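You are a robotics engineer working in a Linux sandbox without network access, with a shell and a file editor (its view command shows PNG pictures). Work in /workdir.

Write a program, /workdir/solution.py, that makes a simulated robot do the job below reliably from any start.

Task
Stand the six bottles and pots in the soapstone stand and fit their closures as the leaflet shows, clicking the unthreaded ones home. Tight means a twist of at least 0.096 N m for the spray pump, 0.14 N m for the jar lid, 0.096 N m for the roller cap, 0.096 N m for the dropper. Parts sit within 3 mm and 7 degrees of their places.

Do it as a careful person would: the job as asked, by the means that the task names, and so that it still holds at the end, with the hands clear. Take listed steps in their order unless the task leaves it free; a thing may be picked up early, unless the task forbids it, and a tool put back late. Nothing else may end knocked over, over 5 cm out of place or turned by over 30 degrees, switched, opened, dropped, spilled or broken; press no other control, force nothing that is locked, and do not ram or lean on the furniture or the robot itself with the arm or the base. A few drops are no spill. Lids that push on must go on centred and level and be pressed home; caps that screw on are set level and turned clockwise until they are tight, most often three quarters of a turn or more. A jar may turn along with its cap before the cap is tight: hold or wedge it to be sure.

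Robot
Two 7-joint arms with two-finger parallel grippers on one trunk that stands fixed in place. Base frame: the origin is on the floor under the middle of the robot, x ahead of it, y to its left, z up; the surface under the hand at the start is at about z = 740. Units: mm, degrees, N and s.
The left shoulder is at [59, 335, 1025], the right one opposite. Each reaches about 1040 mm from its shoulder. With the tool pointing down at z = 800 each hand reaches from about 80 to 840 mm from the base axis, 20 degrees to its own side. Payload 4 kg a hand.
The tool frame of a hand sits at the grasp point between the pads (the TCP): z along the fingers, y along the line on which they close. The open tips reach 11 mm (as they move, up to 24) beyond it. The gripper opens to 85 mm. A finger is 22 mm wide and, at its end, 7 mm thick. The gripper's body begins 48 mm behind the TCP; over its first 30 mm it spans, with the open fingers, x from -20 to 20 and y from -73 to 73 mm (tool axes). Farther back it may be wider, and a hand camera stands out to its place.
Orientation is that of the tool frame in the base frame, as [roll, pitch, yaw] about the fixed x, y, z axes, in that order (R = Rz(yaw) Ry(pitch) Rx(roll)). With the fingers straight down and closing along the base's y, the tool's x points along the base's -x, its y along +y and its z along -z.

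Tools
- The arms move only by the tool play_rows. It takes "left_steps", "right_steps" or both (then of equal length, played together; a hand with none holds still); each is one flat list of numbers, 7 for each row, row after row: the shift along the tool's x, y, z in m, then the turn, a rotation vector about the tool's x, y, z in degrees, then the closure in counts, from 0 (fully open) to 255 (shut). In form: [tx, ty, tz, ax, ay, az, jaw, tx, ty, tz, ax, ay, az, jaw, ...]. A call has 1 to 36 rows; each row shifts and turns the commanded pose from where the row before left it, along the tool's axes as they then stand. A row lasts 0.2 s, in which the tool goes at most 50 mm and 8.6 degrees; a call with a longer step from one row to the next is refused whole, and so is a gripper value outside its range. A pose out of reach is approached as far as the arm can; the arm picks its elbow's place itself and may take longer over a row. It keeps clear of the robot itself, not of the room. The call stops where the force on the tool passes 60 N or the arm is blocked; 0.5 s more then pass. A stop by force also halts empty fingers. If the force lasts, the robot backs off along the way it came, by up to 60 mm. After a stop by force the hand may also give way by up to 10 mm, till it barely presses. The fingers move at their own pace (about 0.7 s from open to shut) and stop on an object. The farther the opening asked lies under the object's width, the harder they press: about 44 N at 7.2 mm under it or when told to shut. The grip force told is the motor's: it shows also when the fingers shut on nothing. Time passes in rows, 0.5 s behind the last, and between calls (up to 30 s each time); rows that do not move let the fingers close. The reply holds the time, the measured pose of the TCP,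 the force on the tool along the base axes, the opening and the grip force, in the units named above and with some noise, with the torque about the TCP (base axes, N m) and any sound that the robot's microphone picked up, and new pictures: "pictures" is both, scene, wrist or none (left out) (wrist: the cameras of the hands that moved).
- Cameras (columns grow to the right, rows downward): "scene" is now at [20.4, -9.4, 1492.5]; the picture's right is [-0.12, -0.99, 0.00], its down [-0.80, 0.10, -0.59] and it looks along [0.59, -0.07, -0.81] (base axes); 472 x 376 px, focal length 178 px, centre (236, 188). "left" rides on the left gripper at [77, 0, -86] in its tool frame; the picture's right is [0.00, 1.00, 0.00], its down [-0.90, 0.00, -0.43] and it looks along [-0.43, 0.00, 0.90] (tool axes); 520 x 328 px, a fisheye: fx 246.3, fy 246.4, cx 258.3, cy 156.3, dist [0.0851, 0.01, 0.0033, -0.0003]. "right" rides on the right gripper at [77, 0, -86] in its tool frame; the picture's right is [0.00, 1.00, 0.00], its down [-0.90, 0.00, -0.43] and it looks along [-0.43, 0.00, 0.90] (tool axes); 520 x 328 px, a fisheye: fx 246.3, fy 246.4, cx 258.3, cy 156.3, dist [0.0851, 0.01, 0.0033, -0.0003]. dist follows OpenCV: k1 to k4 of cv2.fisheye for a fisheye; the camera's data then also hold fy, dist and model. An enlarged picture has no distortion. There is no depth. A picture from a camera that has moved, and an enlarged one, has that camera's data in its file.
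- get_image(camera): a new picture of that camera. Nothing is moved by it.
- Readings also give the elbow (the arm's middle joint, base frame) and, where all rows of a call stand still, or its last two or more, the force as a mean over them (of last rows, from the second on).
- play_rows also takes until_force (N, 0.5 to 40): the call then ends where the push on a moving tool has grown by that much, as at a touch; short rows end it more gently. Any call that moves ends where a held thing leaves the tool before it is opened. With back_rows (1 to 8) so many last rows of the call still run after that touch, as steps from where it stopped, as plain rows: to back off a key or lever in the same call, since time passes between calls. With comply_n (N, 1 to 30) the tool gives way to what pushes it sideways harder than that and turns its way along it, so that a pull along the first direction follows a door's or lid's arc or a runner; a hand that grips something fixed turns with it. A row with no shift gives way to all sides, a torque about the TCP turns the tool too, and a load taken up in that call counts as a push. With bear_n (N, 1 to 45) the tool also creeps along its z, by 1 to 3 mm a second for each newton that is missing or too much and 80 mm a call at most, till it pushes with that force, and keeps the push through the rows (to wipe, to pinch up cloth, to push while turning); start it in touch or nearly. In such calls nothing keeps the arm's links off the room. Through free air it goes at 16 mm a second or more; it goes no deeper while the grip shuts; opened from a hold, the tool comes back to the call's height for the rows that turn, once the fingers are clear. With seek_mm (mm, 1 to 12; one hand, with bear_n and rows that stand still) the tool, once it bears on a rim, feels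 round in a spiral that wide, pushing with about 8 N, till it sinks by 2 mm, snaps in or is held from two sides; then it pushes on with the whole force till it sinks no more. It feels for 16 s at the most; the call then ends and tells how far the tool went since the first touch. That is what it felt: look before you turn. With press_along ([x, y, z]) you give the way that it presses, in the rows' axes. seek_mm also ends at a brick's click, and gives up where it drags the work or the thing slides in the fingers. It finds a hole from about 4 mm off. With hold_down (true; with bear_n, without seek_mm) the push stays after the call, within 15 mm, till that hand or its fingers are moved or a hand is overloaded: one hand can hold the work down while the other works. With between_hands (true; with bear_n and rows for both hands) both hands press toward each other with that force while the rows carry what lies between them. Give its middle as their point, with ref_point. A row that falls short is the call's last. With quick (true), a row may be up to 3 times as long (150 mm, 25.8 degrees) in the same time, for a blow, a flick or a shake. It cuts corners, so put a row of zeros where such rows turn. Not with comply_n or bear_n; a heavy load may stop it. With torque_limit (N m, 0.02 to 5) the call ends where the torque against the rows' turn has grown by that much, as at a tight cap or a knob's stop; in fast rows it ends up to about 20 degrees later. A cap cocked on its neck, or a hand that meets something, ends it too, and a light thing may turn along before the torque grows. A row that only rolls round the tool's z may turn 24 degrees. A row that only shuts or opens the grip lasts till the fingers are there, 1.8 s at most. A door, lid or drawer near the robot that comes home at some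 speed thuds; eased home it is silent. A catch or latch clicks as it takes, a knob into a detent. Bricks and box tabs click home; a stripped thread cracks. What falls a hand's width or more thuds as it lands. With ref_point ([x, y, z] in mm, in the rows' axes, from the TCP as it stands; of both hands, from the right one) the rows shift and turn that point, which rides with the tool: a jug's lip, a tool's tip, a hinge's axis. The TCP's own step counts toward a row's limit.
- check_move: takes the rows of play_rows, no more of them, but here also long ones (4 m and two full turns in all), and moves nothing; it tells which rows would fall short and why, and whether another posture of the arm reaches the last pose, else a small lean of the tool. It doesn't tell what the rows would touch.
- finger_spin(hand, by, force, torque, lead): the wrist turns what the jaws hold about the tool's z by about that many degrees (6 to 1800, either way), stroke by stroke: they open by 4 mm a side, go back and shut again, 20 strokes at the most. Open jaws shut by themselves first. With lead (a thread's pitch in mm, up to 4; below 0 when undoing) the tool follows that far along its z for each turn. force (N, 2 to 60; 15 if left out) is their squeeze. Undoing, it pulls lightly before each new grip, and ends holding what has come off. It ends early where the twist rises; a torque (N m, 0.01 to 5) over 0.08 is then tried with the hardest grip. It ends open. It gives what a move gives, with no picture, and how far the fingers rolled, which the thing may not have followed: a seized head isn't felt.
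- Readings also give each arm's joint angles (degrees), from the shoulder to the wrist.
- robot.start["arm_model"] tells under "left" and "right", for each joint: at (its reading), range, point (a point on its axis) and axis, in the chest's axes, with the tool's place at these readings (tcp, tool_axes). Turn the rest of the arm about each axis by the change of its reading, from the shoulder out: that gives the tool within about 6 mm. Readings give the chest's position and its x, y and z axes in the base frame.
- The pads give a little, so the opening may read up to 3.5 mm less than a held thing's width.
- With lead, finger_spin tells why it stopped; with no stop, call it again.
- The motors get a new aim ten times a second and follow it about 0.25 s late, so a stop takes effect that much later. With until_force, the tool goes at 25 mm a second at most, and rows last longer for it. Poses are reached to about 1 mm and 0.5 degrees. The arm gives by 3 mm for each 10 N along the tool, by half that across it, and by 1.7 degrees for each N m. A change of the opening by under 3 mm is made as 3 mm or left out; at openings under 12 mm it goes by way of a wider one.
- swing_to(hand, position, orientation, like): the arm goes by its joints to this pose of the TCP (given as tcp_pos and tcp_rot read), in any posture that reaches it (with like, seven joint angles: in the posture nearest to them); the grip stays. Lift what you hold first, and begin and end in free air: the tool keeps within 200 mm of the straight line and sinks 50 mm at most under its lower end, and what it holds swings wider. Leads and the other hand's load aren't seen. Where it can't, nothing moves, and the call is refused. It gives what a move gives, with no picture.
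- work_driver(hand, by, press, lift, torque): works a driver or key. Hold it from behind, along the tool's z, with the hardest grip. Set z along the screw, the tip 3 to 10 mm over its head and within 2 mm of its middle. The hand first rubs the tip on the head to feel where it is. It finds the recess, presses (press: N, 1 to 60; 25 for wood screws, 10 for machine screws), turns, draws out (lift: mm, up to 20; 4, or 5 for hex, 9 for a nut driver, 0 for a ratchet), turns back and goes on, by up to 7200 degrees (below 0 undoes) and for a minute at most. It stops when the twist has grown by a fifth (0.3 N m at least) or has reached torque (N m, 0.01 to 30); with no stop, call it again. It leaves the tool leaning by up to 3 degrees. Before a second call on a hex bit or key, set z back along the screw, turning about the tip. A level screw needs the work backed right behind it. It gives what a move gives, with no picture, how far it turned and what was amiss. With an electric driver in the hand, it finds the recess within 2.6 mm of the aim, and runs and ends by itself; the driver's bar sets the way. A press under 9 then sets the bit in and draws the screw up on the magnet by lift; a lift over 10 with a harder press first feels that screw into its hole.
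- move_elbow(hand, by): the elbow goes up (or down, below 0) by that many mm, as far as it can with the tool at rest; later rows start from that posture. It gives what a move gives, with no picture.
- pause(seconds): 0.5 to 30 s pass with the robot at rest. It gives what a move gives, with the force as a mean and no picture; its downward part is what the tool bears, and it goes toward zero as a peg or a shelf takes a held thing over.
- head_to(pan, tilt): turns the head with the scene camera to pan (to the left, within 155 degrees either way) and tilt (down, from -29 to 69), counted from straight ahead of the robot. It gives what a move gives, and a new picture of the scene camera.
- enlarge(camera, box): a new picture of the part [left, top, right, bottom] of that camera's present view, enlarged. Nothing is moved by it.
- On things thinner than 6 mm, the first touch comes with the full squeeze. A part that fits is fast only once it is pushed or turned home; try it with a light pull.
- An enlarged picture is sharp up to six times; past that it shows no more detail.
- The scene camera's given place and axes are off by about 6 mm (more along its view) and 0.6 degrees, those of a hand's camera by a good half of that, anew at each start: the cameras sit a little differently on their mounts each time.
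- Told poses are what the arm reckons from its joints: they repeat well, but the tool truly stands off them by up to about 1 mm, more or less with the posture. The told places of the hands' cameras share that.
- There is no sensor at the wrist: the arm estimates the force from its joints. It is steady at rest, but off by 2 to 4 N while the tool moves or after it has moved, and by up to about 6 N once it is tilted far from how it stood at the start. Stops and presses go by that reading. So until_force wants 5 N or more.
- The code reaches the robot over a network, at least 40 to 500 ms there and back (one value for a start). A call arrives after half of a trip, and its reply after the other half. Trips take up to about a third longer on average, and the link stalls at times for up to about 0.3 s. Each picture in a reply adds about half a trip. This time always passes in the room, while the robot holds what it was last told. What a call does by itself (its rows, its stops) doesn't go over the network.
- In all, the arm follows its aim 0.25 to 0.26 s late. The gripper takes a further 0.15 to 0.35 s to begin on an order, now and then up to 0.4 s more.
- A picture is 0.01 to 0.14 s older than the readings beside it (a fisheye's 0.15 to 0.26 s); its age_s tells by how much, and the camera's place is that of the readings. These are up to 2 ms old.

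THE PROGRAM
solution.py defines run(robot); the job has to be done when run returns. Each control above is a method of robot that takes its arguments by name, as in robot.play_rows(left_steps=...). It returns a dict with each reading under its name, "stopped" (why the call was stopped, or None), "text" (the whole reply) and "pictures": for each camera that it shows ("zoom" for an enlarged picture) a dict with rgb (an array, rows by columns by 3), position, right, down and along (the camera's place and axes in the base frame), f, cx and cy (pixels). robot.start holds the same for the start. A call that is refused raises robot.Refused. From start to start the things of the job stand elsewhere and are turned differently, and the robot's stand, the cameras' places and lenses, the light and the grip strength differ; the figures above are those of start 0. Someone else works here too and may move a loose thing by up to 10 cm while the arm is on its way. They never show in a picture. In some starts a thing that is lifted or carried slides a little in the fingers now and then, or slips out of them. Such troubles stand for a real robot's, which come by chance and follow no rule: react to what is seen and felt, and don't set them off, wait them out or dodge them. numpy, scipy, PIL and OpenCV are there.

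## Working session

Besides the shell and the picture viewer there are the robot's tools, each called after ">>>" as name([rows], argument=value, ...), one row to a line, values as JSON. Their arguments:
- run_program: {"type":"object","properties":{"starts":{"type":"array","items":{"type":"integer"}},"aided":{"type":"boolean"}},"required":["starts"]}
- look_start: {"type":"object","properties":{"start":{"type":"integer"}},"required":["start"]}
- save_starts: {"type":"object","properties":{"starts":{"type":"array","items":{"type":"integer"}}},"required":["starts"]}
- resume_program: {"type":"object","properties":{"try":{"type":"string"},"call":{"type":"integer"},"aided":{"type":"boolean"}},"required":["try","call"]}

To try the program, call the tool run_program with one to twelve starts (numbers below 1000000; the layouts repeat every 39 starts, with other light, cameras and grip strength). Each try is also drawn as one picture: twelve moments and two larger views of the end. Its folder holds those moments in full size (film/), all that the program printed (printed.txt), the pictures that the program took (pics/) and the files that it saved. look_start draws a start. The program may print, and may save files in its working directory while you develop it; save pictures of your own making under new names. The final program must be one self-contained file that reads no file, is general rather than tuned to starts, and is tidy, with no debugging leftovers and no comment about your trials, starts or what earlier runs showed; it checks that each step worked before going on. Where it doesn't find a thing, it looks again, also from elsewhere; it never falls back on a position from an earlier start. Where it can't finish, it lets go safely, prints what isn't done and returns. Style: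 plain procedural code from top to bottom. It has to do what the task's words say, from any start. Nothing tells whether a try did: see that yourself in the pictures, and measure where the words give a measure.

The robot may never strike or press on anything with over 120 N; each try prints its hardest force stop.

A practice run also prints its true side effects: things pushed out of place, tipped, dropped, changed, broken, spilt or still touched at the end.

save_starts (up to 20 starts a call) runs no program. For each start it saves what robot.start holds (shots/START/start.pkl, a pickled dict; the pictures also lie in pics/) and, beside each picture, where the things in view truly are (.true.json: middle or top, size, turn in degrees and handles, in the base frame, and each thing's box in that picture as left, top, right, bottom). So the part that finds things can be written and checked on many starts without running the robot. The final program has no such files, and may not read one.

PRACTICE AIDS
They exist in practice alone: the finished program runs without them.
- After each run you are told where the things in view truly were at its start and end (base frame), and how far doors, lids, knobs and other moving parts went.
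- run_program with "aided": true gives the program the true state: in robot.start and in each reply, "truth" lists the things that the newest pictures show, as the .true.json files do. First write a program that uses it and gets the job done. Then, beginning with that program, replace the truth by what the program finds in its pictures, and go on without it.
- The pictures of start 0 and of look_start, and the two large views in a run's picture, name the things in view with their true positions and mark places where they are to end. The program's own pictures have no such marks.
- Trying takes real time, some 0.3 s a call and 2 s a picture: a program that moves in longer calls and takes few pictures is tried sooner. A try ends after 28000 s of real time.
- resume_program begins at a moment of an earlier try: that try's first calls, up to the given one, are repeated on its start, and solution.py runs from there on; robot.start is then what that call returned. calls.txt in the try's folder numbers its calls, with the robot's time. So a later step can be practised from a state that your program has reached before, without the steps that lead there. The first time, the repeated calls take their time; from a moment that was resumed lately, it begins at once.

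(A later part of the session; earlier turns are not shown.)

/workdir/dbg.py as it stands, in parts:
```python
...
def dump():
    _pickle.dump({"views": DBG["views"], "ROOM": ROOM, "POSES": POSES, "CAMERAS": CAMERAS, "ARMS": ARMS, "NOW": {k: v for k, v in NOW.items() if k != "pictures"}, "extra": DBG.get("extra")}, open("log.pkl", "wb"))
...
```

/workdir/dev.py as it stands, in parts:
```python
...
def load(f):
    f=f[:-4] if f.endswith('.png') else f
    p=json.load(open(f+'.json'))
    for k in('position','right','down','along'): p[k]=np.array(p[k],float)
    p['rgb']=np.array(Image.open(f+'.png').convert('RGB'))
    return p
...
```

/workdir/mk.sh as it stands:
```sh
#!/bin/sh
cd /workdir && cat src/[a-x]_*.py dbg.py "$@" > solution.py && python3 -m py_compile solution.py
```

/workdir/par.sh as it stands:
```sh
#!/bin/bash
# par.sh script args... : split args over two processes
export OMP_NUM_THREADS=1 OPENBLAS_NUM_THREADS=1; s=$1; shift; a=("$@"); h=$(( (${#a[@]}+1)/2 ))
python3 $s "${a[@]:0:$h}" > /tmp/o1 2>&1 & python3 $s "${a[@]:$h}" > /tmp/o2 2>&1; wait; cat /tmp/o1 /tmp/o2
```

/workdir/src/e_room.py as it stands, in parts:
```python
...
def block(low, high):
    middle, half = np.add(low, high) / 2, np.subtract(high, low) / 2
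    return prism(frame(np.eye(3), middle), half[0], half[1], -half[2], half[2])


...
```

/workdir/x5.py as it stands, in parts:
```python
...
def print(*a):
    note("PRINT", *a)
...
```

```bash
cd /workdir && cat src/j_hands.py src/k_job.py
```

```text
def squeeze(hand, size):
    """Close the jaws on a part: lightly on a wide one, and hard on a narrow one, which offers little hold."""
    set_jaws(hand, size - 3.5 if size > 20 else 0)
    if not size - 5 < width(hand) < size + 3.5:
        raise Setback(f"the jaws closed to {width(hand):.0f} mm on {size:.0f} mm")


def centred(held, level):
    """A part's pose in the tool frame once the jaws have closed on it at some height along its axis."""
    point = placed(held, UP * level)
    axis = unit(held[:3, 2] * [1, 0, 1])
    across = unit(np.cross(axis, [0, 1, 0]))
    sides = [np.c_[across, np.cross(axis, across), axis] @ turn(UP * spin) for spin in range(0, 360, 90)]
    rotation = max(sides, key=lambda side: side[:, 0] @ held[:3, 0])
    return frame(rotation, point * [1, 0, 1] - rotation @ UP * level)


def reach_round(hand, name, pose):
    """Bring the open fingers round a part."""
    if feel(hand, pose, 9) > 2.5:
        raise Setback(f"the fingers met something on the way to the {name}")


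def pick(name, plan):
    """Take hold of a part, after a last look at it."""
    hand, grip, start = plan["hand"], plan["grip"], plan["start"]
    engage(hand)
    set_jaws(hand, plan["size"] + plan["play"])
    travel(hand, backed(start @ grip, BACK), plan["posture"])
    settle()
    centre, radius = bounds(name, start)
    view = photograph(hand, ball(centre, radius + 8))
    pose = fit(name, start, [view], (3, 2, 1.2), (1.5, 1.5, 0.4, 0.4, 0.4, 0.8))
    note("last look", name, merit(name, pose, [view]), pose[:3, 3] - start[:3, 3], turn_between(start, pose))
    if merit(name, pose, [view]) < 0.4 * plausible(name):
        SNAGS.append(start @ grip)
        raise Setback(f"the {name} is not where it was")
    try:
        reach_round(hand, name, pose @ grip)
        note("arrive", (inverse(pose @ grip) @ tool(hand))[:3, 3], turn_between(pose @ grip, tool(hand)))
        squeeze(hand, plan["size"])
    except Setback:
        SNAGS.append(pose @ grip)
        set_jaws(hand, plan["size"] + plan["play"])
        feel(hand, backed(pose @ grip, BACK), 20)
        raise
    note("grip", name, plan["size"], width(hand), NOW[hand + "_finger_force"], NOW[hand + "_wrist_force"])
    held = centred(inverse(tool(hand)) @ pose, placed(grip, UP * (tip_reach(plan["size"]) - 6))[2])
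    if not PARTS[name]["square"]:
        held = max(spun(held, 4), key=lambda option: option[:3, 0] @ grip[0, :3])
    HELD[hand] = (name, held)
    TAKEN[hand] = tool(hand) @ held
    del POSES[name]


def is_empty(hand):
    """Whether the jaws hold nothing; if they have gone slack, they are closed further to be sure."""
    if JAWS[hand] > 0 and NOW[hand + "_finger_force"] < 8:
        set_jaws(hand, 0)
    return width(hand) < 5


def check_hold(hand, also=np.zeros((0, 3))):
    """Look at the part in the hand and note how it sits there, slid or not; returns the view."""
    name, held = HELD[hand]
    settle()
    if is_empty(hand):
        raise Setback(f"the {name} has slipped out")
    was, axes = tool(hand) @ held, tool(hand)[:3, :3]
    centre, radius = bounds(name, was)
    view = photograph(hand, np.r_[ball(centre, radius + 6), also])
    pose = fit(name, was, [view], (3, 2, 1.2), (1, 0.4, 1, 0.5, 1.5, 0.5), axes)
    best = first = (merit(name, pose, [view]), pose)
    sinking = unit(axes[:, 1] * axes[2, 1] - UP)
    pivot = frame(np.eye(3), placed(tool(hand), UP * (tip_reach(width(hand)) - 8)))
    for slide, twist in itertools.product((0, 4, 8, 12), (0, -8, 8)):
        guess = shifted(pivot @ frame(turn(axes[:, 1] * twist), [0, 0, 0]) @ inverse(pivot) @ was, slide * sinking)
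        pose = fit(name, guess, [view], (4, 3, 2, 1.2), (2, 0.4, 2, 0.5, 3, 0.5), axes)
        score = merit(name, pose, [view]) - 0.1 - 0.012 * angle_between(pose[:3, 2], was[:3, 2])
        if score > max(best[0], plausible(name)):
            best = (score, pose)
    new = inverse(tool(hand)) @ best[1]
    note("hold", name, first[0], best[0], placed(new, PARTS[name]["middle"]) - placed(held, PARTS[name]["middle"]),
         held[:3, :3] @ turn_between(held, new), width(hand))
    HELD[hand] = view["held"] = (name, new)
    return view


def let_go(hand):
    """Open the jaws a little and draw the hand back."""
    if is_empty(hand):
        raise Setback(f"the {HELD[hand][0]} has slipped out")
    name, held = HELD.pop(hand)
    POSES[name] = tool(hand) @ held
    set_jaws(hand, min(85, width(hand) + 9))
    glide(hand, backed(tool(hand), BACK), 15)


def lift(hand):
    name, held = HELD[hand]
    glide(hand, shifted(tool(hand), UP * lift_height(name, tool(hand) @ held)), 10)


def carry(hand, goal, rise, near):
    """Bring the part in the hand to some height over a goal, in a posture near a given one."""
    over = shifted(goal @ inverse(HELD[hand][1]), UP * rise)
    posture, cost = (row[0] for row in best_postures(hand, [over], near, obstacles(hand)))
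    travel(hand, over, posture if np.isfinite(cost) else None)


def put_down(hand, goal):
    """Set the part in the hand down on what is below it, at about a goal."""
    check_hold(hand)
    goal = goal @ inverse(HELD[hand][1])
    glide(hand, shifted(goal, UP * 10), 10)
    touched = feel(hand, shifted(goal, -UP * 12), 6, 1.5)
    note("put down", touched, tool(hand)[:3, 3] - goal[:3, 3])
    let_go(hand)


def take(name, plan, rise):
    """Pick a part up and bring it over the goal of a plan."""
    hand = plan["hand"]
    pick(name, plan)
    lift(hand)
    check_hold(hand)
    try:
        carry(hand, plan["goal"], rise, plan["over"])
    except Setback:
        SNAGS.append(plan["start"] @ plan["grip"])
        raise


def park(name, plan):
    take(name, plan, 25)
    put_down(plan["hand"], plan["goal"])
    POSES[name] = plan["rest"]


def nudge(name, plan):
    """Push a part along the table with the shut fingers."""
    hand, start, way = plan["hand"], plan["start"], unit(plan["push"])
    engage(hand)
    set_jaws(hand, 0)
    travel(hand, backed(start, BACK), plan["posture"])
    if feel(hand, start, 7) < 2.5:
        feel(hand, shifted(tool(hand), plan["push"] + 4 * way), 8, 3)
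        POSES[name] = shifted(POSES[name], way * max(0, way @ (tool(hand) - start)[:3, 3] - 4))
        glide(hand, shifted(tool(hand), -3 * way + UP), 5)
    note("nudged", name, plan["push"], (tool(hand) - start)[:3, 3])
    glide(hand, backed(tool(hand), BACK), 15)


def recover():
    """After a setback, leave both hands empty and in free air."""
    for hand in list(HELD):
        name = HELD[hand][0]
        try:
            settle()
            if not is_empty(hand):
                lift(hand)
                carry(hand, TAKEN[hand], 25, angles(hand))
                put_down(hand, TAKEN[hand])
        except Setback:
            settle()
        if hand in HELD and not is_empty(hand):
            feel(hand, shifted(tool(hand), UP * (ROOM["top"] - tool(hand)[2, 3])), 6)
            POSES[name] = tool(hand) @ HELD.pop(hand)[1]
            set_jaws(hand, min(85, width(hand) + 9))
        elif hand in HELD:
            POSES[name] = tool(hand) @ HELD.pop(hand)[1]
            forget(name)
    for hand in HANDS:
        if tool(hand)[2, 3] < ROOM["top"] + 150:
            feel(hand, shifted(tool(hand), UP * 60), 15)


def home(name):
    """Where a part belongs."""
    if name in POCKETS:
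        return POSES["stand"] @ frame(np.eye(3), [*POCKETS[name], -STAND["depth"]])
    return POSES[SEATS[name][0]] @ frame(np.eye(3), UP * SEATS[name][1])


def base_of(name):
    return name if name in POCKETS else base_of(SEATS[name][0])


def entry(name):
    """How high over its place a part is clear of what it goes into or over."""
    if name in POCKETS:
        return STAND["depth"]
    tops = [placed(POSES[part], UP * PARTS[part]["height"])[2] for part in DONE if base_of(part) == base_of(name)]
    return max(tops) - home(name)[2, 3]


def misfit(name):
    """How far a part is beside its place and over it, and how much it leans."""
    offset = bounds(name, POSES[name])[0] - bounds(name, home(name))[0]
    return np.linalg.norm(offset[:2]), offset[2], angle_between(POSES[name][:3, 2], UP)


def is_on_seat(name):
    """Whether a part sits squarely in its pocket or on its neck, home or not."""
    if name not in POSES:
        return False
    aside, above, tilt = misfit(name)
    return aside < 3.5 and -4 < above < (3 if name in POCKETS else 10) and tilt < 8


def plan_fitting(name):
    """The move that takes a part straight to its place, or None."""
    if name not in SLEEVED and angle_between(POSES[name][:3, 2], UP) > 20:
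        return None
    goals = home(name)[None] if name in LABELLED else spun(home(name), 4 if name in POCKETS else 24)
    return plan_move(name, goals, 95 if name in SLEEVED else 32, entry(name) + 20)


def plan_detour(name):
    """A move that leaves a part where it can be taken on from: to its place, or else to be stood up; or None."""
    here = POSES[name]
    for lying in (False, True):
        for plan in parkings(name, lying):
            POSES[name] = plan["rest"]
            onward = next(parkings(name, False), None) if lying and name not in SLEEVED else plan_fitting(name)
            POSES[name] = here
            if onward:
                return plan
    return None


def make_room(name):
    """Put a loose neighbour that is in the way somewhere else, or else push the part itself; False if neither can be done."""
    skin, ease = placed(POSES[name], PARTS[name]["skin"]), grip_ease(name, POSES[name])
    gaps = {part: prism_distance(skin, np.array(part_prisms(part, POSES[part]))).min()
            for part in GRIPS if part in POSES and part not in DONE and part != name}
    for part in sorted(gaps, key=gaps.get):
        if gaps[part] < 70 and grip_ease(name, POSES[name], [part]) > 2 * ease + 0.3:
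            locate(part)
            plan = next(itertools.chain(parkings(part, False), parkings(part, True)), None)
            if plan:
                note("plan", name, "moves " + part)
                park(part, plan)
                locate(part)
                return True
    plan = plan_nudge(name)
    if plan:
        note("plan", name, f"nudge {plan['hand'][0]} {plan['push'].round()} lean {lean_of(plan['start']):.0f}")
        nudge(name, plan)
    return plan is not None


def fetch(name):
    """Get a part into a hand and over its place, putting it down on the way to grip it anew if need be."""
    for _ in range(6):
        locate(name)
        plan = plan_fitting(name)
        detour = None if plan else plan_detour(name)
        note("plan", name, plan and describe(plan), detour and describe(detour))
        if plan:
            take(name, plan, entry(name) + 20)
            return plan["hand"]
        if detour:
            park(name, detour)
        elif not make_room(name):
            break
    raise Setback(f"there is no way to grip the {name}")


def look_at_seat(hand, name):
    """From over its place, see how a part sits in the hand and where its place is."""
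    if name in POCKETS:
        host, loose = "stand", (2, 2, 0.2, 0.02, 0.02, 0.3)
        view = check_hold(hand, corners(shifted(home(name), UP * STAND["depth"]), (60, 60)))
    else:
        host, loose = SEATS[name][0], (1, 1, 0.2, 0.2, 0.2, 0.5)
        view = check_hold(hand, ball(*bounds(host, POSES[host])))
    seen = fit(host, POSES[host], [view], (3, 2, 1.2), loose)
    note("seat", name, support(host, seen, [view]), seen[:3, 3] - POSES[host][:3, 3], turn_between(POSES[host], seen))
    POSES[host] = seen


def aim(hand, height):
    """The tool pose that has the part in the hand some height over its place, turned as little as can be."""
    name, held = HELD[hand]
    now, goal = tool(hand) @ held, home(name)
    if PARTS[name]["square"]:
        goal = max(spun(goal, 4), key=lambda option: option[:3, 0] @ now[:3, 0])
    else:
        goal = goal @ frame(turn(UP * turn_between(goal, now)[2]), [0, 0, 0])
    return shifted(goal @ inverse(held), UP * height)


def height_left(hand):
    name, held = HELD[hand]
    return float((tool(hand) @ held)[2, 3] - home(name)[2, 3])


def log_state(tag, hand):
    off = (tool(hand) @ HELD[hand][1])[:3, 3] - home(HELD[hand][0])[:3, 3] if hand in HELD else tool(hand)[:3, 3]
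    note(tag, off, np.array(NOW[hand + "_wrist_force"]), width(hand), LINK["clicked"])


def lower(hand, name):
    """Let the part in the hand down into its pocket or onto its neck until it bears."""
    for force in (7, 11, 15):
        look_at_seat(hand, name)
        if height_left(hand) > entry(name) + 3 or force > 7:
            glide(hand, aim(hand, min(entry(name) + 5, height_left(hand))), 5)
        if height_left(hand) > 32 and feel(hand, aim(hand, 24), force, 3) < 1.5:
            look_at_seat(hand, name)
        feel(hand, aim(hand, -5), force, 1.5)
        log_state("down", hand)
        if height_left(hand) < (3 if name in POCKETS else 8.5):
            return
        glide(hand, shifted(tool(hand), UP * 7), 5)
    raise Setback(f"the {name} does not go in")


def press(hand, depth):
    """Push straight down, harder step by step until it clicks or has sunk by some depth, and ease off again.

    The arm gives sideways under the load; the rows make up for that as it grows and wanes."""
    start, at_ease, axes = tool(hand), force_on(hand), tool(hand)[:3, :3]
    forces, last, made_up = [9, 15, 22, 30, 38, 45, 45], 9, np.zeros(3)
    while forces:
        force = forces.pop(0)
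        if force == 22 and JAWS[hand] > 0:
            set_jaws(hand, 0)
        aside = ((start - tool(hand))[:3, 3] + 0.15 * (force_on(hand) - at_ease)) * [1, 1, 0]
        aside += (made_up + aside) * (force - last) / max(last, 15)
        play(hand, [[*aside @ axes / 3, 0, 0, 0]] * 3, bear_n=force, press_along=(-axes[2]).tolist())
        note("  press", force, tool(hand)[:3, 3] - start[:3, 3], force_on(hand), LINK["clicked"])
        if force >= last and (not forces or LINK["clicked"] or start[2, 3] - tool(hand)[2, 3] > depth):
            forces = [eased for eased in (31, 21, 12, 5) if eased < force - 3]
        last, made_up = force, made_up + aside


def follow_stack(bottle, views):
    """Note how a bottle has shifted in its pocket, with all that is on it."""
    shift = (fit(bottle, POSES[bottle], views, (3, 2, 1.2), (1.5, 1.5, 0.1, 0.1, 0.1, 1)) - POSES[bottle])[:3, 3] * [1, 1, 0]
    note("  stack", shift)
    for part in DONE:
        if base_of(part) == bottle:
            POSES[part] = shifted(POSES[part], shift)


def look_seated(name):
    """See how a part sits at its place; it is forgotten if it isn't there."""
    centre, radius = bounds(name, shifted(home(name), 3 * UP))
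    views = close_views(nearer_hand(centre), centre, radius + 10, 3, [name, "stand"])
    if name in SEATS:
        follow_stack(base_of(name), views)
    square = level(frame(POSES[name][:3, :3], home(name)[:3, 3]))
    mouth = frame(np.eye(3), square[:3, 3] + UP * entry(name))
    cocked = [shifted(mouth @ frame(turn(turn(UP * side)[:, 0] * tilt), [0, 0, 0]) @ inverse(mouth) @ square, UP * tilt / 3.5)
              for side in range(0, 360, 45) for tilt in (14, 28)]
    best = (-1.0, None)
    for guesses_of_pose in ([POSES[name], square, shifted(square, 5 * UP), shifted(square, 10 * UP)], cocked):
        if best[0] < 2 * plausible(name):
            poses = [fit(name, pose, views, (4, 3, 2, 1.2), (3, 3, 4, 3, 3, 3)) for pose in guesses_of_pose]
            best = max([best] + [(merit(name, pose, views) - 0.003 * angle_between(pose[:3, 2], UP), pose) for pose in poses],
                       key=lambda pair: pair[0])
    score, POSES[name] = best
    note("seated", name, score, misfit(name), turn_between(home(name), POSES[name])[2] if name in POCKETS else "")
    if score < 0.8 * plausible(name):
        forget(name)
        raise Setback(f"the {name} is not in its place")


def set_in(name):
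    """Bring a part to its place and leave it there, pressed home if it goes without turning."""
    hand = fetch(name)
    LINK["clicked"] = False
    lower(hand, name)
    checkpoint("down " + name)
    if name in SEATS and not SEATS[name][2]:
        press(hand, max(height_left(hand), 0) + 3.5)
        log_state("pressed", hand)
    let_go(hand)
    look_seated(name)


def plan_upright(name, height, opening, widest):
    """Hand, pose and posture for the fingers to stand on a part's axis, and how far they can turn clockwise from there."""
    point = np.array([*bounds(name, POSES[name])[0][:2], height])
    yaws, options = np.arange(360, 0, -10), []
    for hand, lean in itertools.product(HANDS, (0, 2, 4, 6, 9)):
        tilt = turn(lean * unit(np.cross(UP, ARMS[hand]["point"][1] - point)))
        poses = np.array([backed(frame(tilt @ hand_down(yaw), point), tip_reach(opening)) for yaw in yaws])
        prisms = obstacles(skip=[part for part in [*DONE, name] if base_of(part) == base_of(name)])
        gaps = np.min([nearest(backed(poses, back), hand_points(opening + 12), prisms, 14).min(axis=1)
                       for back in (-7, 20, BACK)], axis=0)
        joints, cost = best_postures(hand, poses, angles(hand), obstacles(hand))
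        for k, steps in itertools.product(np.nonzero(np.isfinite(cost))[0], range(min(2, widest // 10), widest // 10 + 1)):
            gap = np.take(gaps, range(k, k + steps + 1 + (steps > 0)), mode="wrap").min()
            if gap > 3 and joints[k, 6] + 10 * steps < ARMS[hand]["range"][6, 1] - 35:
                options.append((cost[k] + 1.2 * lean - gap / 3 + 25 / (steps + 1), hand, poses[k], joints[k], 10 * steps))
    for _, hand, pose, near, stroke in sorted(options, key=lambda option: option[0])[:60]:
        stops = way_in(hand, pose, near, [backed(pose, BACK)])
        if stops and free_way(hand, (tool(hand), angles(hand)), stops[0], hand_clusters(opening + 12), obstacles(hand)):
            note("upright", name, hand, lean_of(pose), stroke, stops[0][1].round())
            return hand, pose, stops[0][1], stroke
    raise Setback(f"no hand gets over the {name}")


def push_home(name):
    """Press a part home with the shut fingers on its top; a pointed one is gripped instead every other time."""
    PUSHED.append(name)
    low, high = GRIPS[name][0]
    size = 2 * PARTS[name]["radius"] if name in POINTED and PUSHED.count(name) % 2 else 0
    level = max(low + 1, high - 10) if size else PARTS[name]["height"]
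    hand, pose, posture, _ = plan_upright(name, POSES[name][2, 3] + level, size, 0)
    engage(hand)
    set_jaws(hand, size and size + 12)
    travel(hand, backed(pose, BACK), posture)
    if size:
        reach_round(hand, name, pose)
        squeeze(hand, size)
    if size or feel(hand, backed(pose, -8), 6, 2) > 1.5:
        press(hand, 6)
    set_jaws(hand, size and size + 12)
    glide(hand, backed(pose, BACK), 15)


def screw(name):
    """Turn a closure that sits on its neck until it is tight; if it jams while still high, undo it."""
    size, pitch = 2 * PARTS[name]["radius"], 4 if PARTS[name]["radius"] > 20 else 3
    low, high = GRIPS[name][0]
    start = POSES[name][2, 3]
    hand, pose, posture, stroke = plan_upright(name, start + max(low + 4.5, high - 16), size, 120)
    engage(hand)
    set_jaws(hand, size + 12)
    travel(hand, backed(pose, BACK), posture)
    reach_round(hand, name, pose)
    turned = stops = 0
    while stops < 2 and turned < 1500:
        reply = call("finger_spin", hand=hand, by=stroke, lead=pitch, force=15, torque=1.8 * SEATS[name][2])
        turned += reply["fingers rolled"]
        stops = stops + 1 if reply["stopped"] else 0
        note("  spin", reply["fingers rolled"], reply["strokes"], (inverse(pose) @ tool(hand))[:3, 3], (reply["stopped"] or "")[:30])
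        sunk = np.clip(turned / 360 * pitch, 0, max(start - home(name)[2, 3], 0))
        back = shifted(pose, -UP * sunk)
        play(hand, rows_between(tool(hand), back, 10, 8))
    note("screwed", name, turned, stops)
    if stops:
        squeeze(hand, size)
        play(hand, [[0, 0, 0, 0, 0, -2]] * 2)
        set_jaws(hand, size + 12)
    glide(hand, backed(tool(hand), BACK), 15)
    if not stops:
        raise Setback(f"the {name} does not get tight")


def install(name):
    """Bring a part home from wherever it is, and see that it is."""
    LINK["clicked"] = False
    if is_on_seat(name):
        look_seated(name)
    if not is_on_seat(name):
        set_in(name)
        if not is_on_seat(name):
            raise Setback(f"the {name} does not sit right")
    if name in SEATS and (SEATS[name][2] or not LINK["clicked"]):
        (screw if SEATS[name][2] else push_home)(name)
        look_seated(name)
    if not is_on_seat(name) or misfit(name)[1] > 2.8 and not LINK["clicked"]:
        raise Setback(f"the {name} is not home")
    POSES[name] = level(frame(POSES[name][:3, :3], [*bounds(name, POSES[name])[0][:2], home(name)[2, 3]]))
    DONE.append(name)


def is_due(name):
    """Whether a part is still to be fitted, with all that goes under it in place."""
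    stack = [part for part in [*POCKETS, *SEATS] if base_of(part) == base_of(name)]
    return name not in DONE and all(part in DONE for part in stack[:stack.index(name)])


def attempt(step, *arguments):
    """Try a step; after a setback, free the hands. True if it worked."""
    try:
        step(*arguments)
        return True
    except Setback as setback:
        print(f"Setback: {setback}.")
    try:
        recover()
    except Setback as setback:
        print(f"Setback: {setback}.")
    return False


def run(robot):
    begin(robot)
    if any(attempt(look_over, pan) for pan in (0, -12, 12)):
        for name in [*POCKETS, *SEATS] * 2:
            for _ in range(5):
                if is_due(name):
                    attempt(install, name)
    for hand in HANDS:
        attempt(rest, hand)
    undone = [name for name in [*POCKETS, *SEATS] if name not in DONE]
    print(f"Not done: {', '.join(undone)}." if undone else "All parts are in place.")
```

```bash
cd /workdir && cat dbg.py x5.py fake.py lib.py ed.py
```

```text
import pickle as _pickle, time as _time, copy as _copy
np.set_printoptions(precision=2, suppress=True, linewidth=170)
DBG = {"n": 0, "views": [], "tag": "", "t0": _time.time()}
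_call, _make_view = call, make_view
def call(control, **arguments):
    reply = _call(control, **arguments)
    DBG["n"] += 1
    h = arguments.get("hand") or ("left" if "left_steps" in arguments else "right" if "right_steps" in arguments else None)
    if h:
        extra = " / ".join(l for l in reply["text"].splitlines() if l.split(":")[0].strip() not in LINK["robot"].start and "joints allow" not in l and "mean force" not in l)
        opts = {k: v for k, v in arguments.items() if k in ("bear_n", "until_force", "by")}
        open("trace.txt", "a").write(f"{DBG['n']} {NOW['time_s']:.1f} {control[:4]} {h[0]} {opts or ''} {tool(h)[:3,3].round(1)} F{force_on(h)} w{width(h):.1f}/{JAWS[h]:.0f} g{NOW[h+'_finger_force']} J{angles(h).round()} {("LIKE" + str(np.round(arguments["like"]))) if "like" in arguments and np.abs(angles(h) - arguments["like"]).max() > 6 else ""} {extra[:260]}\n")
    if "truth" in reply: DBG.setdefault("truth", {}).update({t["name"]: t for t in reply["truth"]} if isinstance(reply["truth"], list) else {})
    for l in reply["text"].splitlines():
        if l.startswith("heard"): note("  ", l)
    return reply
def make_view(picture, hand=None):
    view = _make_view(picture, hand)
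    view["n"] = DBG["n"]
    DBG["views"].append(dict({k: v for k, v in view.items() if k != "rgb"}, tag=DBG["tag"], poses=dict(POSES), done=list(DONE), time=NOW["time_s"],
                             joints=angles(hand) if hand else None))
    return view
def dump():
    _pickle.dump({"views": DBG["views"], "ROOM": ROOM, "POSES": POSES, "CAMERAS": CAMERAS, "ARMS": ARMS, "NOW": {k: v for k, v in NOW.items() if k != "pictures"}, "extra": DBG.get("extra")}, open("log.pkl", "wb"))
_Setback_init = Setback.__init__
def _init(self, *a):
    _Setback_init(self, *a)
    open("setbacks.txt", "a").write(f"{DBG['n']} {NOW.get('time_s')} {a}\n")
Setback.__init__ = _init

def _fmt(x):
    if isinstance(x, (float, np.floating)): return f"{x:.2f}"
    if isinstance(x, np.ndarray) and x.shape == (4, 4): return f"<{x[:3,3].round(1)} t{angle_between(x[:3,2],UP):.1f}>"
    if isinstance(x, (list, tuple)): return "(" + " ".join(_fmt(y) for y in x) + ")"
    return str(x)
def note(*a):
    open("notes.txt", "a").write(f"{DBG['n']} {NOW['time_s']:.0f}s v{len(DBG['views'])} " + " ".join(_fmt(x) for x in a) + "\n")
def extra_text():
    keys = [k for k in NOW if k not in ("text", "pictures")]
    return " / ".join(l for l in NOW["text"].splitlines() if l.split(":")[0].strip() not in keys or l.split(":")[0].strip() not in DBG.setdefault("keys", set(LINK["robot"].start)))[:300]
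def describe(p):
    g = p['grip']
    return f"{p['hand'][0]} c{p['cost']:.1f} w{p['size']:.0f} pl{p['play']} pick{lean_of(p['start']@g):.0f} put{lean_of(p['goal']@g):.0f} tipz{(g[:3,3]+g[:3,2]*tip_reach(p['size']))[2]:.0f}"
def checkpoint(label):
    DBG.setdefault("checks", []).append((DBG["n"], label, _copy.deepcopy(dict(ROOM=ROOM, POSES=POSES, CAMERAS=CAMERAS, ARMS=ARMS, HELD=HELD, LAST=LAST, TAKEN=TAKEN, JAWS=JAWS, DONE=DONE))))
    _pickle.dump(DBG["checks"], open("checks.pkl", "wb"))
    note("CHECKPOINT", label)
def restore(robot, blob):
    import base64
    state = _pickle.loads(base64.b64decode(blob))
    LINK["robot"] = robot
    NOW.update(robot.start)
    for shape in PARTS.values(): prepare_shape(shape)
    for k, v in state.items():
        globals()[k].update(v) if k != "DONE" else DONE.extend(v)
_install, _run, _begin, _look_over = install, run, begin, look_over
def install(name):
    import traceback
    DBG["tag"] = name
    checkpoint(f"begin {name}")
    try:
        _install(name)
    except Setback as e:
        note("SETBACK", name, e)
        raise
    except Exception:
        note("ERROR", traceback.format_exc()[-700:])
        raise Setback("error")
    finally:
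        dump()
def look_over(pan):
    DBG["tag"] = "survey"
    if "BLOB" not in globals():
        _look_over(pan)
def begin(robot):
    restore(robot, BLOB) if "BLOB" in globals() else _begin(robot)
def print(*a):
    note("PRINT", *a)
def run(robot):
    import builtins, resource
    try:
        _run(robot)
        builtins.print("not done:", [n for n in GRIPS if n not in DONE], round(_time.process_time()), resource.getrusage(0).ru_maxrss // 1024)
    finally:
        dump()
_look_seated, _due5 = look_seated, is_due
def look_seated(name):
    try: _look_seated(name)
    finally:
        t = DBG.get("truth", {}).get(name.replace("kohl stick", "kohl stopper"))
        if t: note("  TRUE", name, t["centre"], t["foot_top_z"], t["tilt"], "seat", t["centre"][2] - PARTS[name]["height"] / 2 - 750)
def is_due(name):
    DBG.setdefault("tries", {})
    ok = _due5(name) and DBG["tries"].get(name, 0) < globals().get("CAP", 3)
    if ok: DBG["tries"][name] = DBG["tries"].get(name, 0) + 1
    return ok
import warnings;warnings.filterwarnings("ignore");exec(open("lib.py").read())
OUT=[];T={'swings':0}
def note(*a):
    if a[0] in('plan',): OUT.append(' | '.join(str(x) for x in a[2:] if x))
def checkpoint(*a): pass
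def extra_text(): return ''
def describe(p):
    g=p['grip'];return f"{p['hand'][0]} c{p['cost']:.0f} w{p['size']:.0f} pl{p['play']} {lean_of(p['start']@g):.0f}>{lean_of(p['goal']@g):.0f} z{(g[:3,3]+g[:3,2]*tip_reach(p['size']))[2]:.0f}"
def force_on(h): return np.zeros(3)
def put(hand,pose,j):
    NOW[hand+'_tcp_pos']=pose[:3,3].copy();NOW[hand+'_tcp_rot']=Rotation.from_matrix(pose[:3,:3]).as_euler('xyz',True);NOW[hand+'_joint angles']=np.array(j)
def play(hand,rows,**o):
    p=tool(hand);j=angles(hand)
    for r in rows:
        q=p@frame(turn(r[3:]),r[:3])
        if np.abs(r).max()>1e-6:
            path=follow(hand,j,p,q)
            if path is None: raise Setback(f'FAKE: {hand} cannot follow at {q[:3,3].round()} {j.round()}')
            j=path[-1]
        p=q
    put(hand,p,j)
    if hand not in HELD or JAWS[hand]>width(hand): NOW[hand+'_gripper_width']=JAWS[hand]
    NOW['stopped']=None
    if 'bear_n' in o: LINK['clicked']=True
    return NOW
def swing(hand,j,goal): put(hand,goal,j);T["swings"]+=1;return True
def settle(): pass
def photograph(*a): return {}
def fit(name,pose,*a): return pose
def merit(*a): return .8
def support(*a): return 1,1
def is_empty(h): return False
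def check_hold(h,also=None): return {}
def squeeze(h,size): JAWS[h]=size-3.5;NOW[h+'_gripper_width']=size
def inspect(name):
    c,r=bounds(name,POSES[name]);close_views(nearer_hand(c),c,r+12,4,[name]);return .8
def put_down(hand,goal):
    glide(hand,goal@inverse(HELD[hand][1]));let_go(hand)
def lower(hand,name):
    glide(hand,aim(hand,entry(name)+5));glide(hand,aim(hand,5 if SEATS.get(name,(0,0,0))[2] else 0))
def call(control,**a):
    assert control=='finger_spin';POSES[CUR]=frame(POSES[CUR][:3,:3],home(CUR)[:3,3]);return {'fingers rolled':120,'stopped':'x','strokes':1}
def setup(s):
    found(s);ROOM['berths']={};JAWS.update(left=85,right=85)
    for n in GRIPS:
        if n in POSES:
            G=np.array([ROOM['fixtures'][k] for k in('table',0,1)]);POSES[n]=shifted(POSES[n],UP*max(0,-prism_distance(placed(POSES[n],PARTS[n]['skin']),G).min()))
    for h in HANDS:
        g=frame(hand_down(0,-10),REST[h]);put(h,g,postures(h,g[None],0)[0][0,0]);NOW[h+'_gripper_width']=85;note_berth(h)
def job(s,verbose=False):
    global CUR
    setup(s);t=time.time();res=[];T['swings']=0
    for name in [*POCKETS,*SEATS]:
        CUR=name;OUT.clear();bad=False
        for k in range(3 if name in POSES else 0):
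            try: install(name);break
            except Setback as e:
                OUT.append(f'!! {e}');bad=True
                pickle.dump(dict(POSES=POSES,NOW=NOW,HELD=HELD,DONE=DONE,ROOM=ROOM),open(f'/tmp/fail_{s}_{name[:8]}_{k}.pkl','wb'))
                try: recover()
                except Setback as e: OUT.append(f'!!! {e}');HELD.clear()
        if name not in DONE: bad=True;POSES[name]=home(name);DONE.append(name)
        if bad or verbose or len(OUT)>2: res.append(f'   {name[:13]}: '+' ; '.join(OUT)[:330])
    print(f'== {s} {time.time()-t:.0f}s swings {T["swings"]}');[print(r) for r in res];sys.stdout.flush()
if __name__=='__main__' and sys.argv[0]=='fake.py':
    for s in sys.argv[1:]: job(int(s))
def fail(s,name,k=0):
    setup(s);D=pickle.load(open(f'/tmp/fail_{s}_{name[:8]}_{k}.pkl','rb'))
    for key,v in D.items():
        g=globals()[key];g.clear();g.extend(v) if key=='DONE' else g.update(v)
def why(name):
    grips,sizes,gc=grip_table(name);starts=POSES[name][None] if PARTS[name]['square'] else spun(POSES[name],24)
    picks=(starts[:,None]@grips).reshape(-1,4,4);sz=np.tile(sizes,len(starts))
    for pl in (13,7):
        r=room_costs(picks,sz,[name],65,pl);print(name,POSES[name][:3,3].round(),'axis',POSES[name][:3,2],'low',placed(POSES[name],PARTS[name]['skin'])[:,2].min().round(1),'pl',pl,'room',np.isfinite(r).sum(),[np.isfinite(reach_costs(h,picks,r)[0]).sum() for h in HANDS],np.unique(lean_of(picks[np.isfinite(r)]).round(-1)))
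def whyroute(hand,goal,posture):
    prisms=obstacles(hand);j=angles(hand);start=tool(hand);ends=path_gaps(hand,np.array([j,posture]),prisms);print('ends',ends,j.round(),posture.round())
    for rise in (0,50,110,180,260):
        level=min(start[2,3],goal[2,3])+rise
        tops=[shifted(p,UP*max(0,level-p[2,3])) for p in (start,goal)]
        lifts=[follow(hand,*leg) for leg in zip((j,posture),(start,goal),tops)]
        print(' ',rise,[None if l is None else path_gaps(hand,l,prisms).min().round(1) for l in lifts],None if any(l is None for l in lifts) else path_gaps(hand,joint_line(hand,lifts[0][-1],lifts[1][-1]),prisms).min().round(1))
import glob,pickle,time,sys,json
for _f in sorted(glob.glob('/workdir/src/[a-x]_*.py')): exec(compile(open(_f).read(),_f,'exec'))
from dev import load,truth,tile,ortho
from PIL import Image
np.set_printoptions(precision=2,suppress=True,linewidth=170)
for _s in PARTS.values(): prepare_shape(_s)
def start_of(s):
    st=pickle.load(open(f'/workdir/shots/{s%39}/start.pkl','rb'));NOW.update(st);learn_arms(st);learn_cameras(st)
    ROOM.clear();ROOM.update(top=740.,fixtures={},boards={});POSES.clear();HELD.clear()
    return st
def load_run(d,images=True):
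    d='/workdir/runs/'+d
    L=pickle.load(open(d+'/log.pkl','rb'))
    for k,g in (('ROOM',ROOM),('POSES',POSES),('CAMERAS',CAMERAS),('ARMS',ARMS),('NOW',NOW)): g.clear();g.update(L[k])
    F=sorted([f for f in glob.glob(d+'/pics/*.png') if '/000_' not in f],key=lambda f:int(f.split('/')[-1].split('_')[0]))
    if len(F)!=len(L['views']): print('COUNT',len(F),len(L['views']))
    for v,f in zip(L['views'],F):
        v['file']=f
        if images: v['rgb']=np.array(Image.open(v['file']).convert('RGB'))
    return L
def pix(v):
    if 'rgb' not in v: v['rgb']=np.array(Image.open(v['file']).convert('RGB'))
    return v
def draw(v,name,pose,col=(255,0,0),im=None,k=1,reach=1.2,show_found=False):
    im=cv2.resize(v['rgb'],None,fx=k,fy=k,interpolation=cv2.INTER_CUBIC) if im is None else im
    m=match_edges(name,pose,v,reach)
    for p,n,o,s in zip(m['pixels'],m['normals'],m['offsets'],m['strength']):
        if show_found and s>6: cv2.circle(im,tuple(((p+o*n)*k-.5).round().astype(int).tolist()),0,(0,255,0),-1)
        cv2.circle(im,tuple((p*k-.5).round().astype(int).tolist()),0 if k<2 else 1,col,-1)
    return im
def survey_of(d):
    L=load_run(d);V=[v for v in L['views'] if v['tag']=='survey']
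    for h in HANDS:
        W=[v for v in L['views'] if v['hand']==h and v['tag'] in('cal','survey')]
        for v in W: v['pose']=v['told']@CAMERAS[h]['fix']
        calibrate(h,W)
    for k,b in ROOM['boards'].items():
        b=fit('board',b,V,(20,12,6,3,1.5),(30,30,2,.2,.2,3));ROOM['boards'][k]=b;ROOM['fixtures'][k]=prism(b,*BOARD['half'],-10,0)
    return L,V
def crop(v,name,pose,size=150,col=(255,0,0),r=None,**kw):
    c=placed(pose,UP*PARTS[name]['height']/2);r=r or np.hypot(PARTS[name]['height']/2,PARTS[name]['radius']*1.3)*1.15+2
    p=project(v,c);h=r*v['f']/np.linalg.norm(c-v['pose'][:3,3]);k=size/(2*h)
    M=np.array([[k,0,-(p[0]-h)*k+.5*k-.5],[0,k,-(p[1]-h)*k+.5*k-.5]]);im=cv2.warpAffine(v['rgb'],M,(size,size),flags=cv2.INTER_CUBIC)
    im=(255*(im/255.)**.8).astype('u1')
    if col is not None:
      m=match_edges(name,pose,v,1.2)
      for q in m['pixels']:
        x,y=((q-p+h)*k-.5).round().astype(int)
        if 0<=x<size and 0<=y<size: im[y,x]=col
    return im
def err(name,pose,T):
    if name not in T: return None
    t=T[name];c=placed(pose,UP*PARTS[name]['height']/2)
    return np.r_[c-t['centre'],angle_between(pose[:3,2],UP)-t['tilt']]

def note(*a): pass
def state(d,label,k=0):
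    L=load_run(d,False);C=[c for c in pickle.load(open(f'/workdir/runs/{d}/checks.pkl','rb')) if c[1]==label or c[0]==label][k]
    for key,v in C[2].items():
        g=globals()[key];g.clear();g.extend(v) if key=='DONE' else g.update(v)
    return L
def plot(c,r=110,size=330):
    im=np.full((size,size,3),255,'u1');k=size/2/r
    P=lambda p:(np.array([c[1]-p[...,1],c[0]-p[...,0]]).T*k+size/2).round().astype(np.int32)
    for n,rows in [(n,[row]) for n,row in ROOM['fixtures'].items() if n in(0,1,'leaflet')]+[(n,part_prisms(n,p)) for n,p in POSES.items()]:
        for row in rows:
            ring=ring_points([(0,row[12],row[15])])[0][0]*[1,row[13]/row[12],0]
            pts=np.r_[ring+UP*row[14],ring-UP*row[14]]@row[:9].reshape(3,3).T+row[9:12]
            cv2.polylines(im,[cv2.convexHull(P(pts))],True,(200,0,0) if n in GRIPS else (0,0,200) if n in SLEEVES else (0,150,0),1)
    return im
def found(s):
    D=pickle.load(open(f'/workdir/found/{s}.pkl','rb'))
    for k in('POSES','ROOM','ARMS','CAMERAS','NOW'): g=globals()[k];g.clear();g.update(D[k])
    DONE.clear();HELD.clear();SNAGS.clear();return D
def survey_views(s):
    import os
    d=[x for x in sorted(glob.glob(f'/workdir/runs/01[0567]_start{s}')) if os.path.exists(x+'/log.pkl')][-1].split('/')[-1]
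    V=load_run(d)['views'];found(s);W=[]
    for h in HANDS:
        A=[v for v in V[:66] if v['hand']==h and v['tag'] in('cal','survey')][7:]
        for v in A: v['pose']=v['told']@CAMERAS[h]['fix']
        W+=A
    return W
def sub(f,a,b):
    f='/workdir/src/'+f if not f.startswith('/') else f
    s=open(f).read();assert s.count(a)==1,(f,a[:60],s.count(a));open(f,'w').write(s.replace(a,b))
def func(f,name,new):
    import re
    f='/workdir/src/'+f;s=open(f).read()
    m=re.search(r'^def '+name+r'\(.*?(?=^\n\n\S|\Z)',s,re.S|re.M);assert m,(f,name)
    open(f,'w').write(s[:m.start()]+new.strip('\n')+'\n'+s[m.end():])
```

```bash
cd /workdir && python3 - <<'E'
import glob,pickle
exec(open('lib.py').read())
for f in glob.glob('found/*.pkl'):
    D=pickle.load(open(f,'rb'));R=D['ROOM'];back=R['high'][0];top=R['top']
    R['fixtures']['shelf']=block([-500,-2000,SHELF],[2000,2000,2500])
    R['fixtures']['window sill']=block([back-75,-2000,top+320],[back+500,2000,top+420])
    pickle.dump(D,open(f,'wb'))
print(sorted(int(f.split('/')[1][:-4]) for f in glob.glob('found/*.pkl')))
E
./mk.sh x5.py && ./par.sh fake.py 0 3 4 5 12 15 | cut -c1-260
```

```text
[0, 1, 2, 3, 4, 5, 6, 7, 8, 9, 10, 11, 12, 13, 14, 15, 16, 17, 18, 19, 21, 27, 30, 33]
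== 0 107s swings 107
   roller bottle: l c5 w26 pl13 20>20 z38 ; r c12 w26 pl13 30>60 z12 ; r c2 w26 pl13 10>10 z18
   rose water bo: l c3 w36 pl13 20>20 z39 ; l c7 w36 pl13 30>60 z30 ; l c3 w36 pl13 20>20 z25
== 3 32s swings 97
   roller cap: 
== 4 47s swings 104
   rose water bo: l c3 w36 pl13 20>20 z47 ; r c7 w36 pl13 40>50 z21 ; l c2 w36 pl13 0>0 z25
   spray nozzle: l c9 w15 pl13 56>20 z3 ; l c11 w15 pl13 15>55 z11 ; l c4 w15 pl13 10>10 z7
== 5 44s swings 100
   spray pump:  ; nudge l [39. 14.  0.] lean 20 ; l c15 w26 pl13 0>90 z80
   dropper:  ; nudge r [ 39. -14.   0.] lean 0 ; r c12 w25 pl13 15>75 z65
== 12 33s swings 100
== 15 39s swings 85
   roller ball i:  ; nudge l [21.  8.  0.] lean 0 ; l c5 w17 pl13 10>10 z13 ; l c13 w17 pl13 40>60 z10
```

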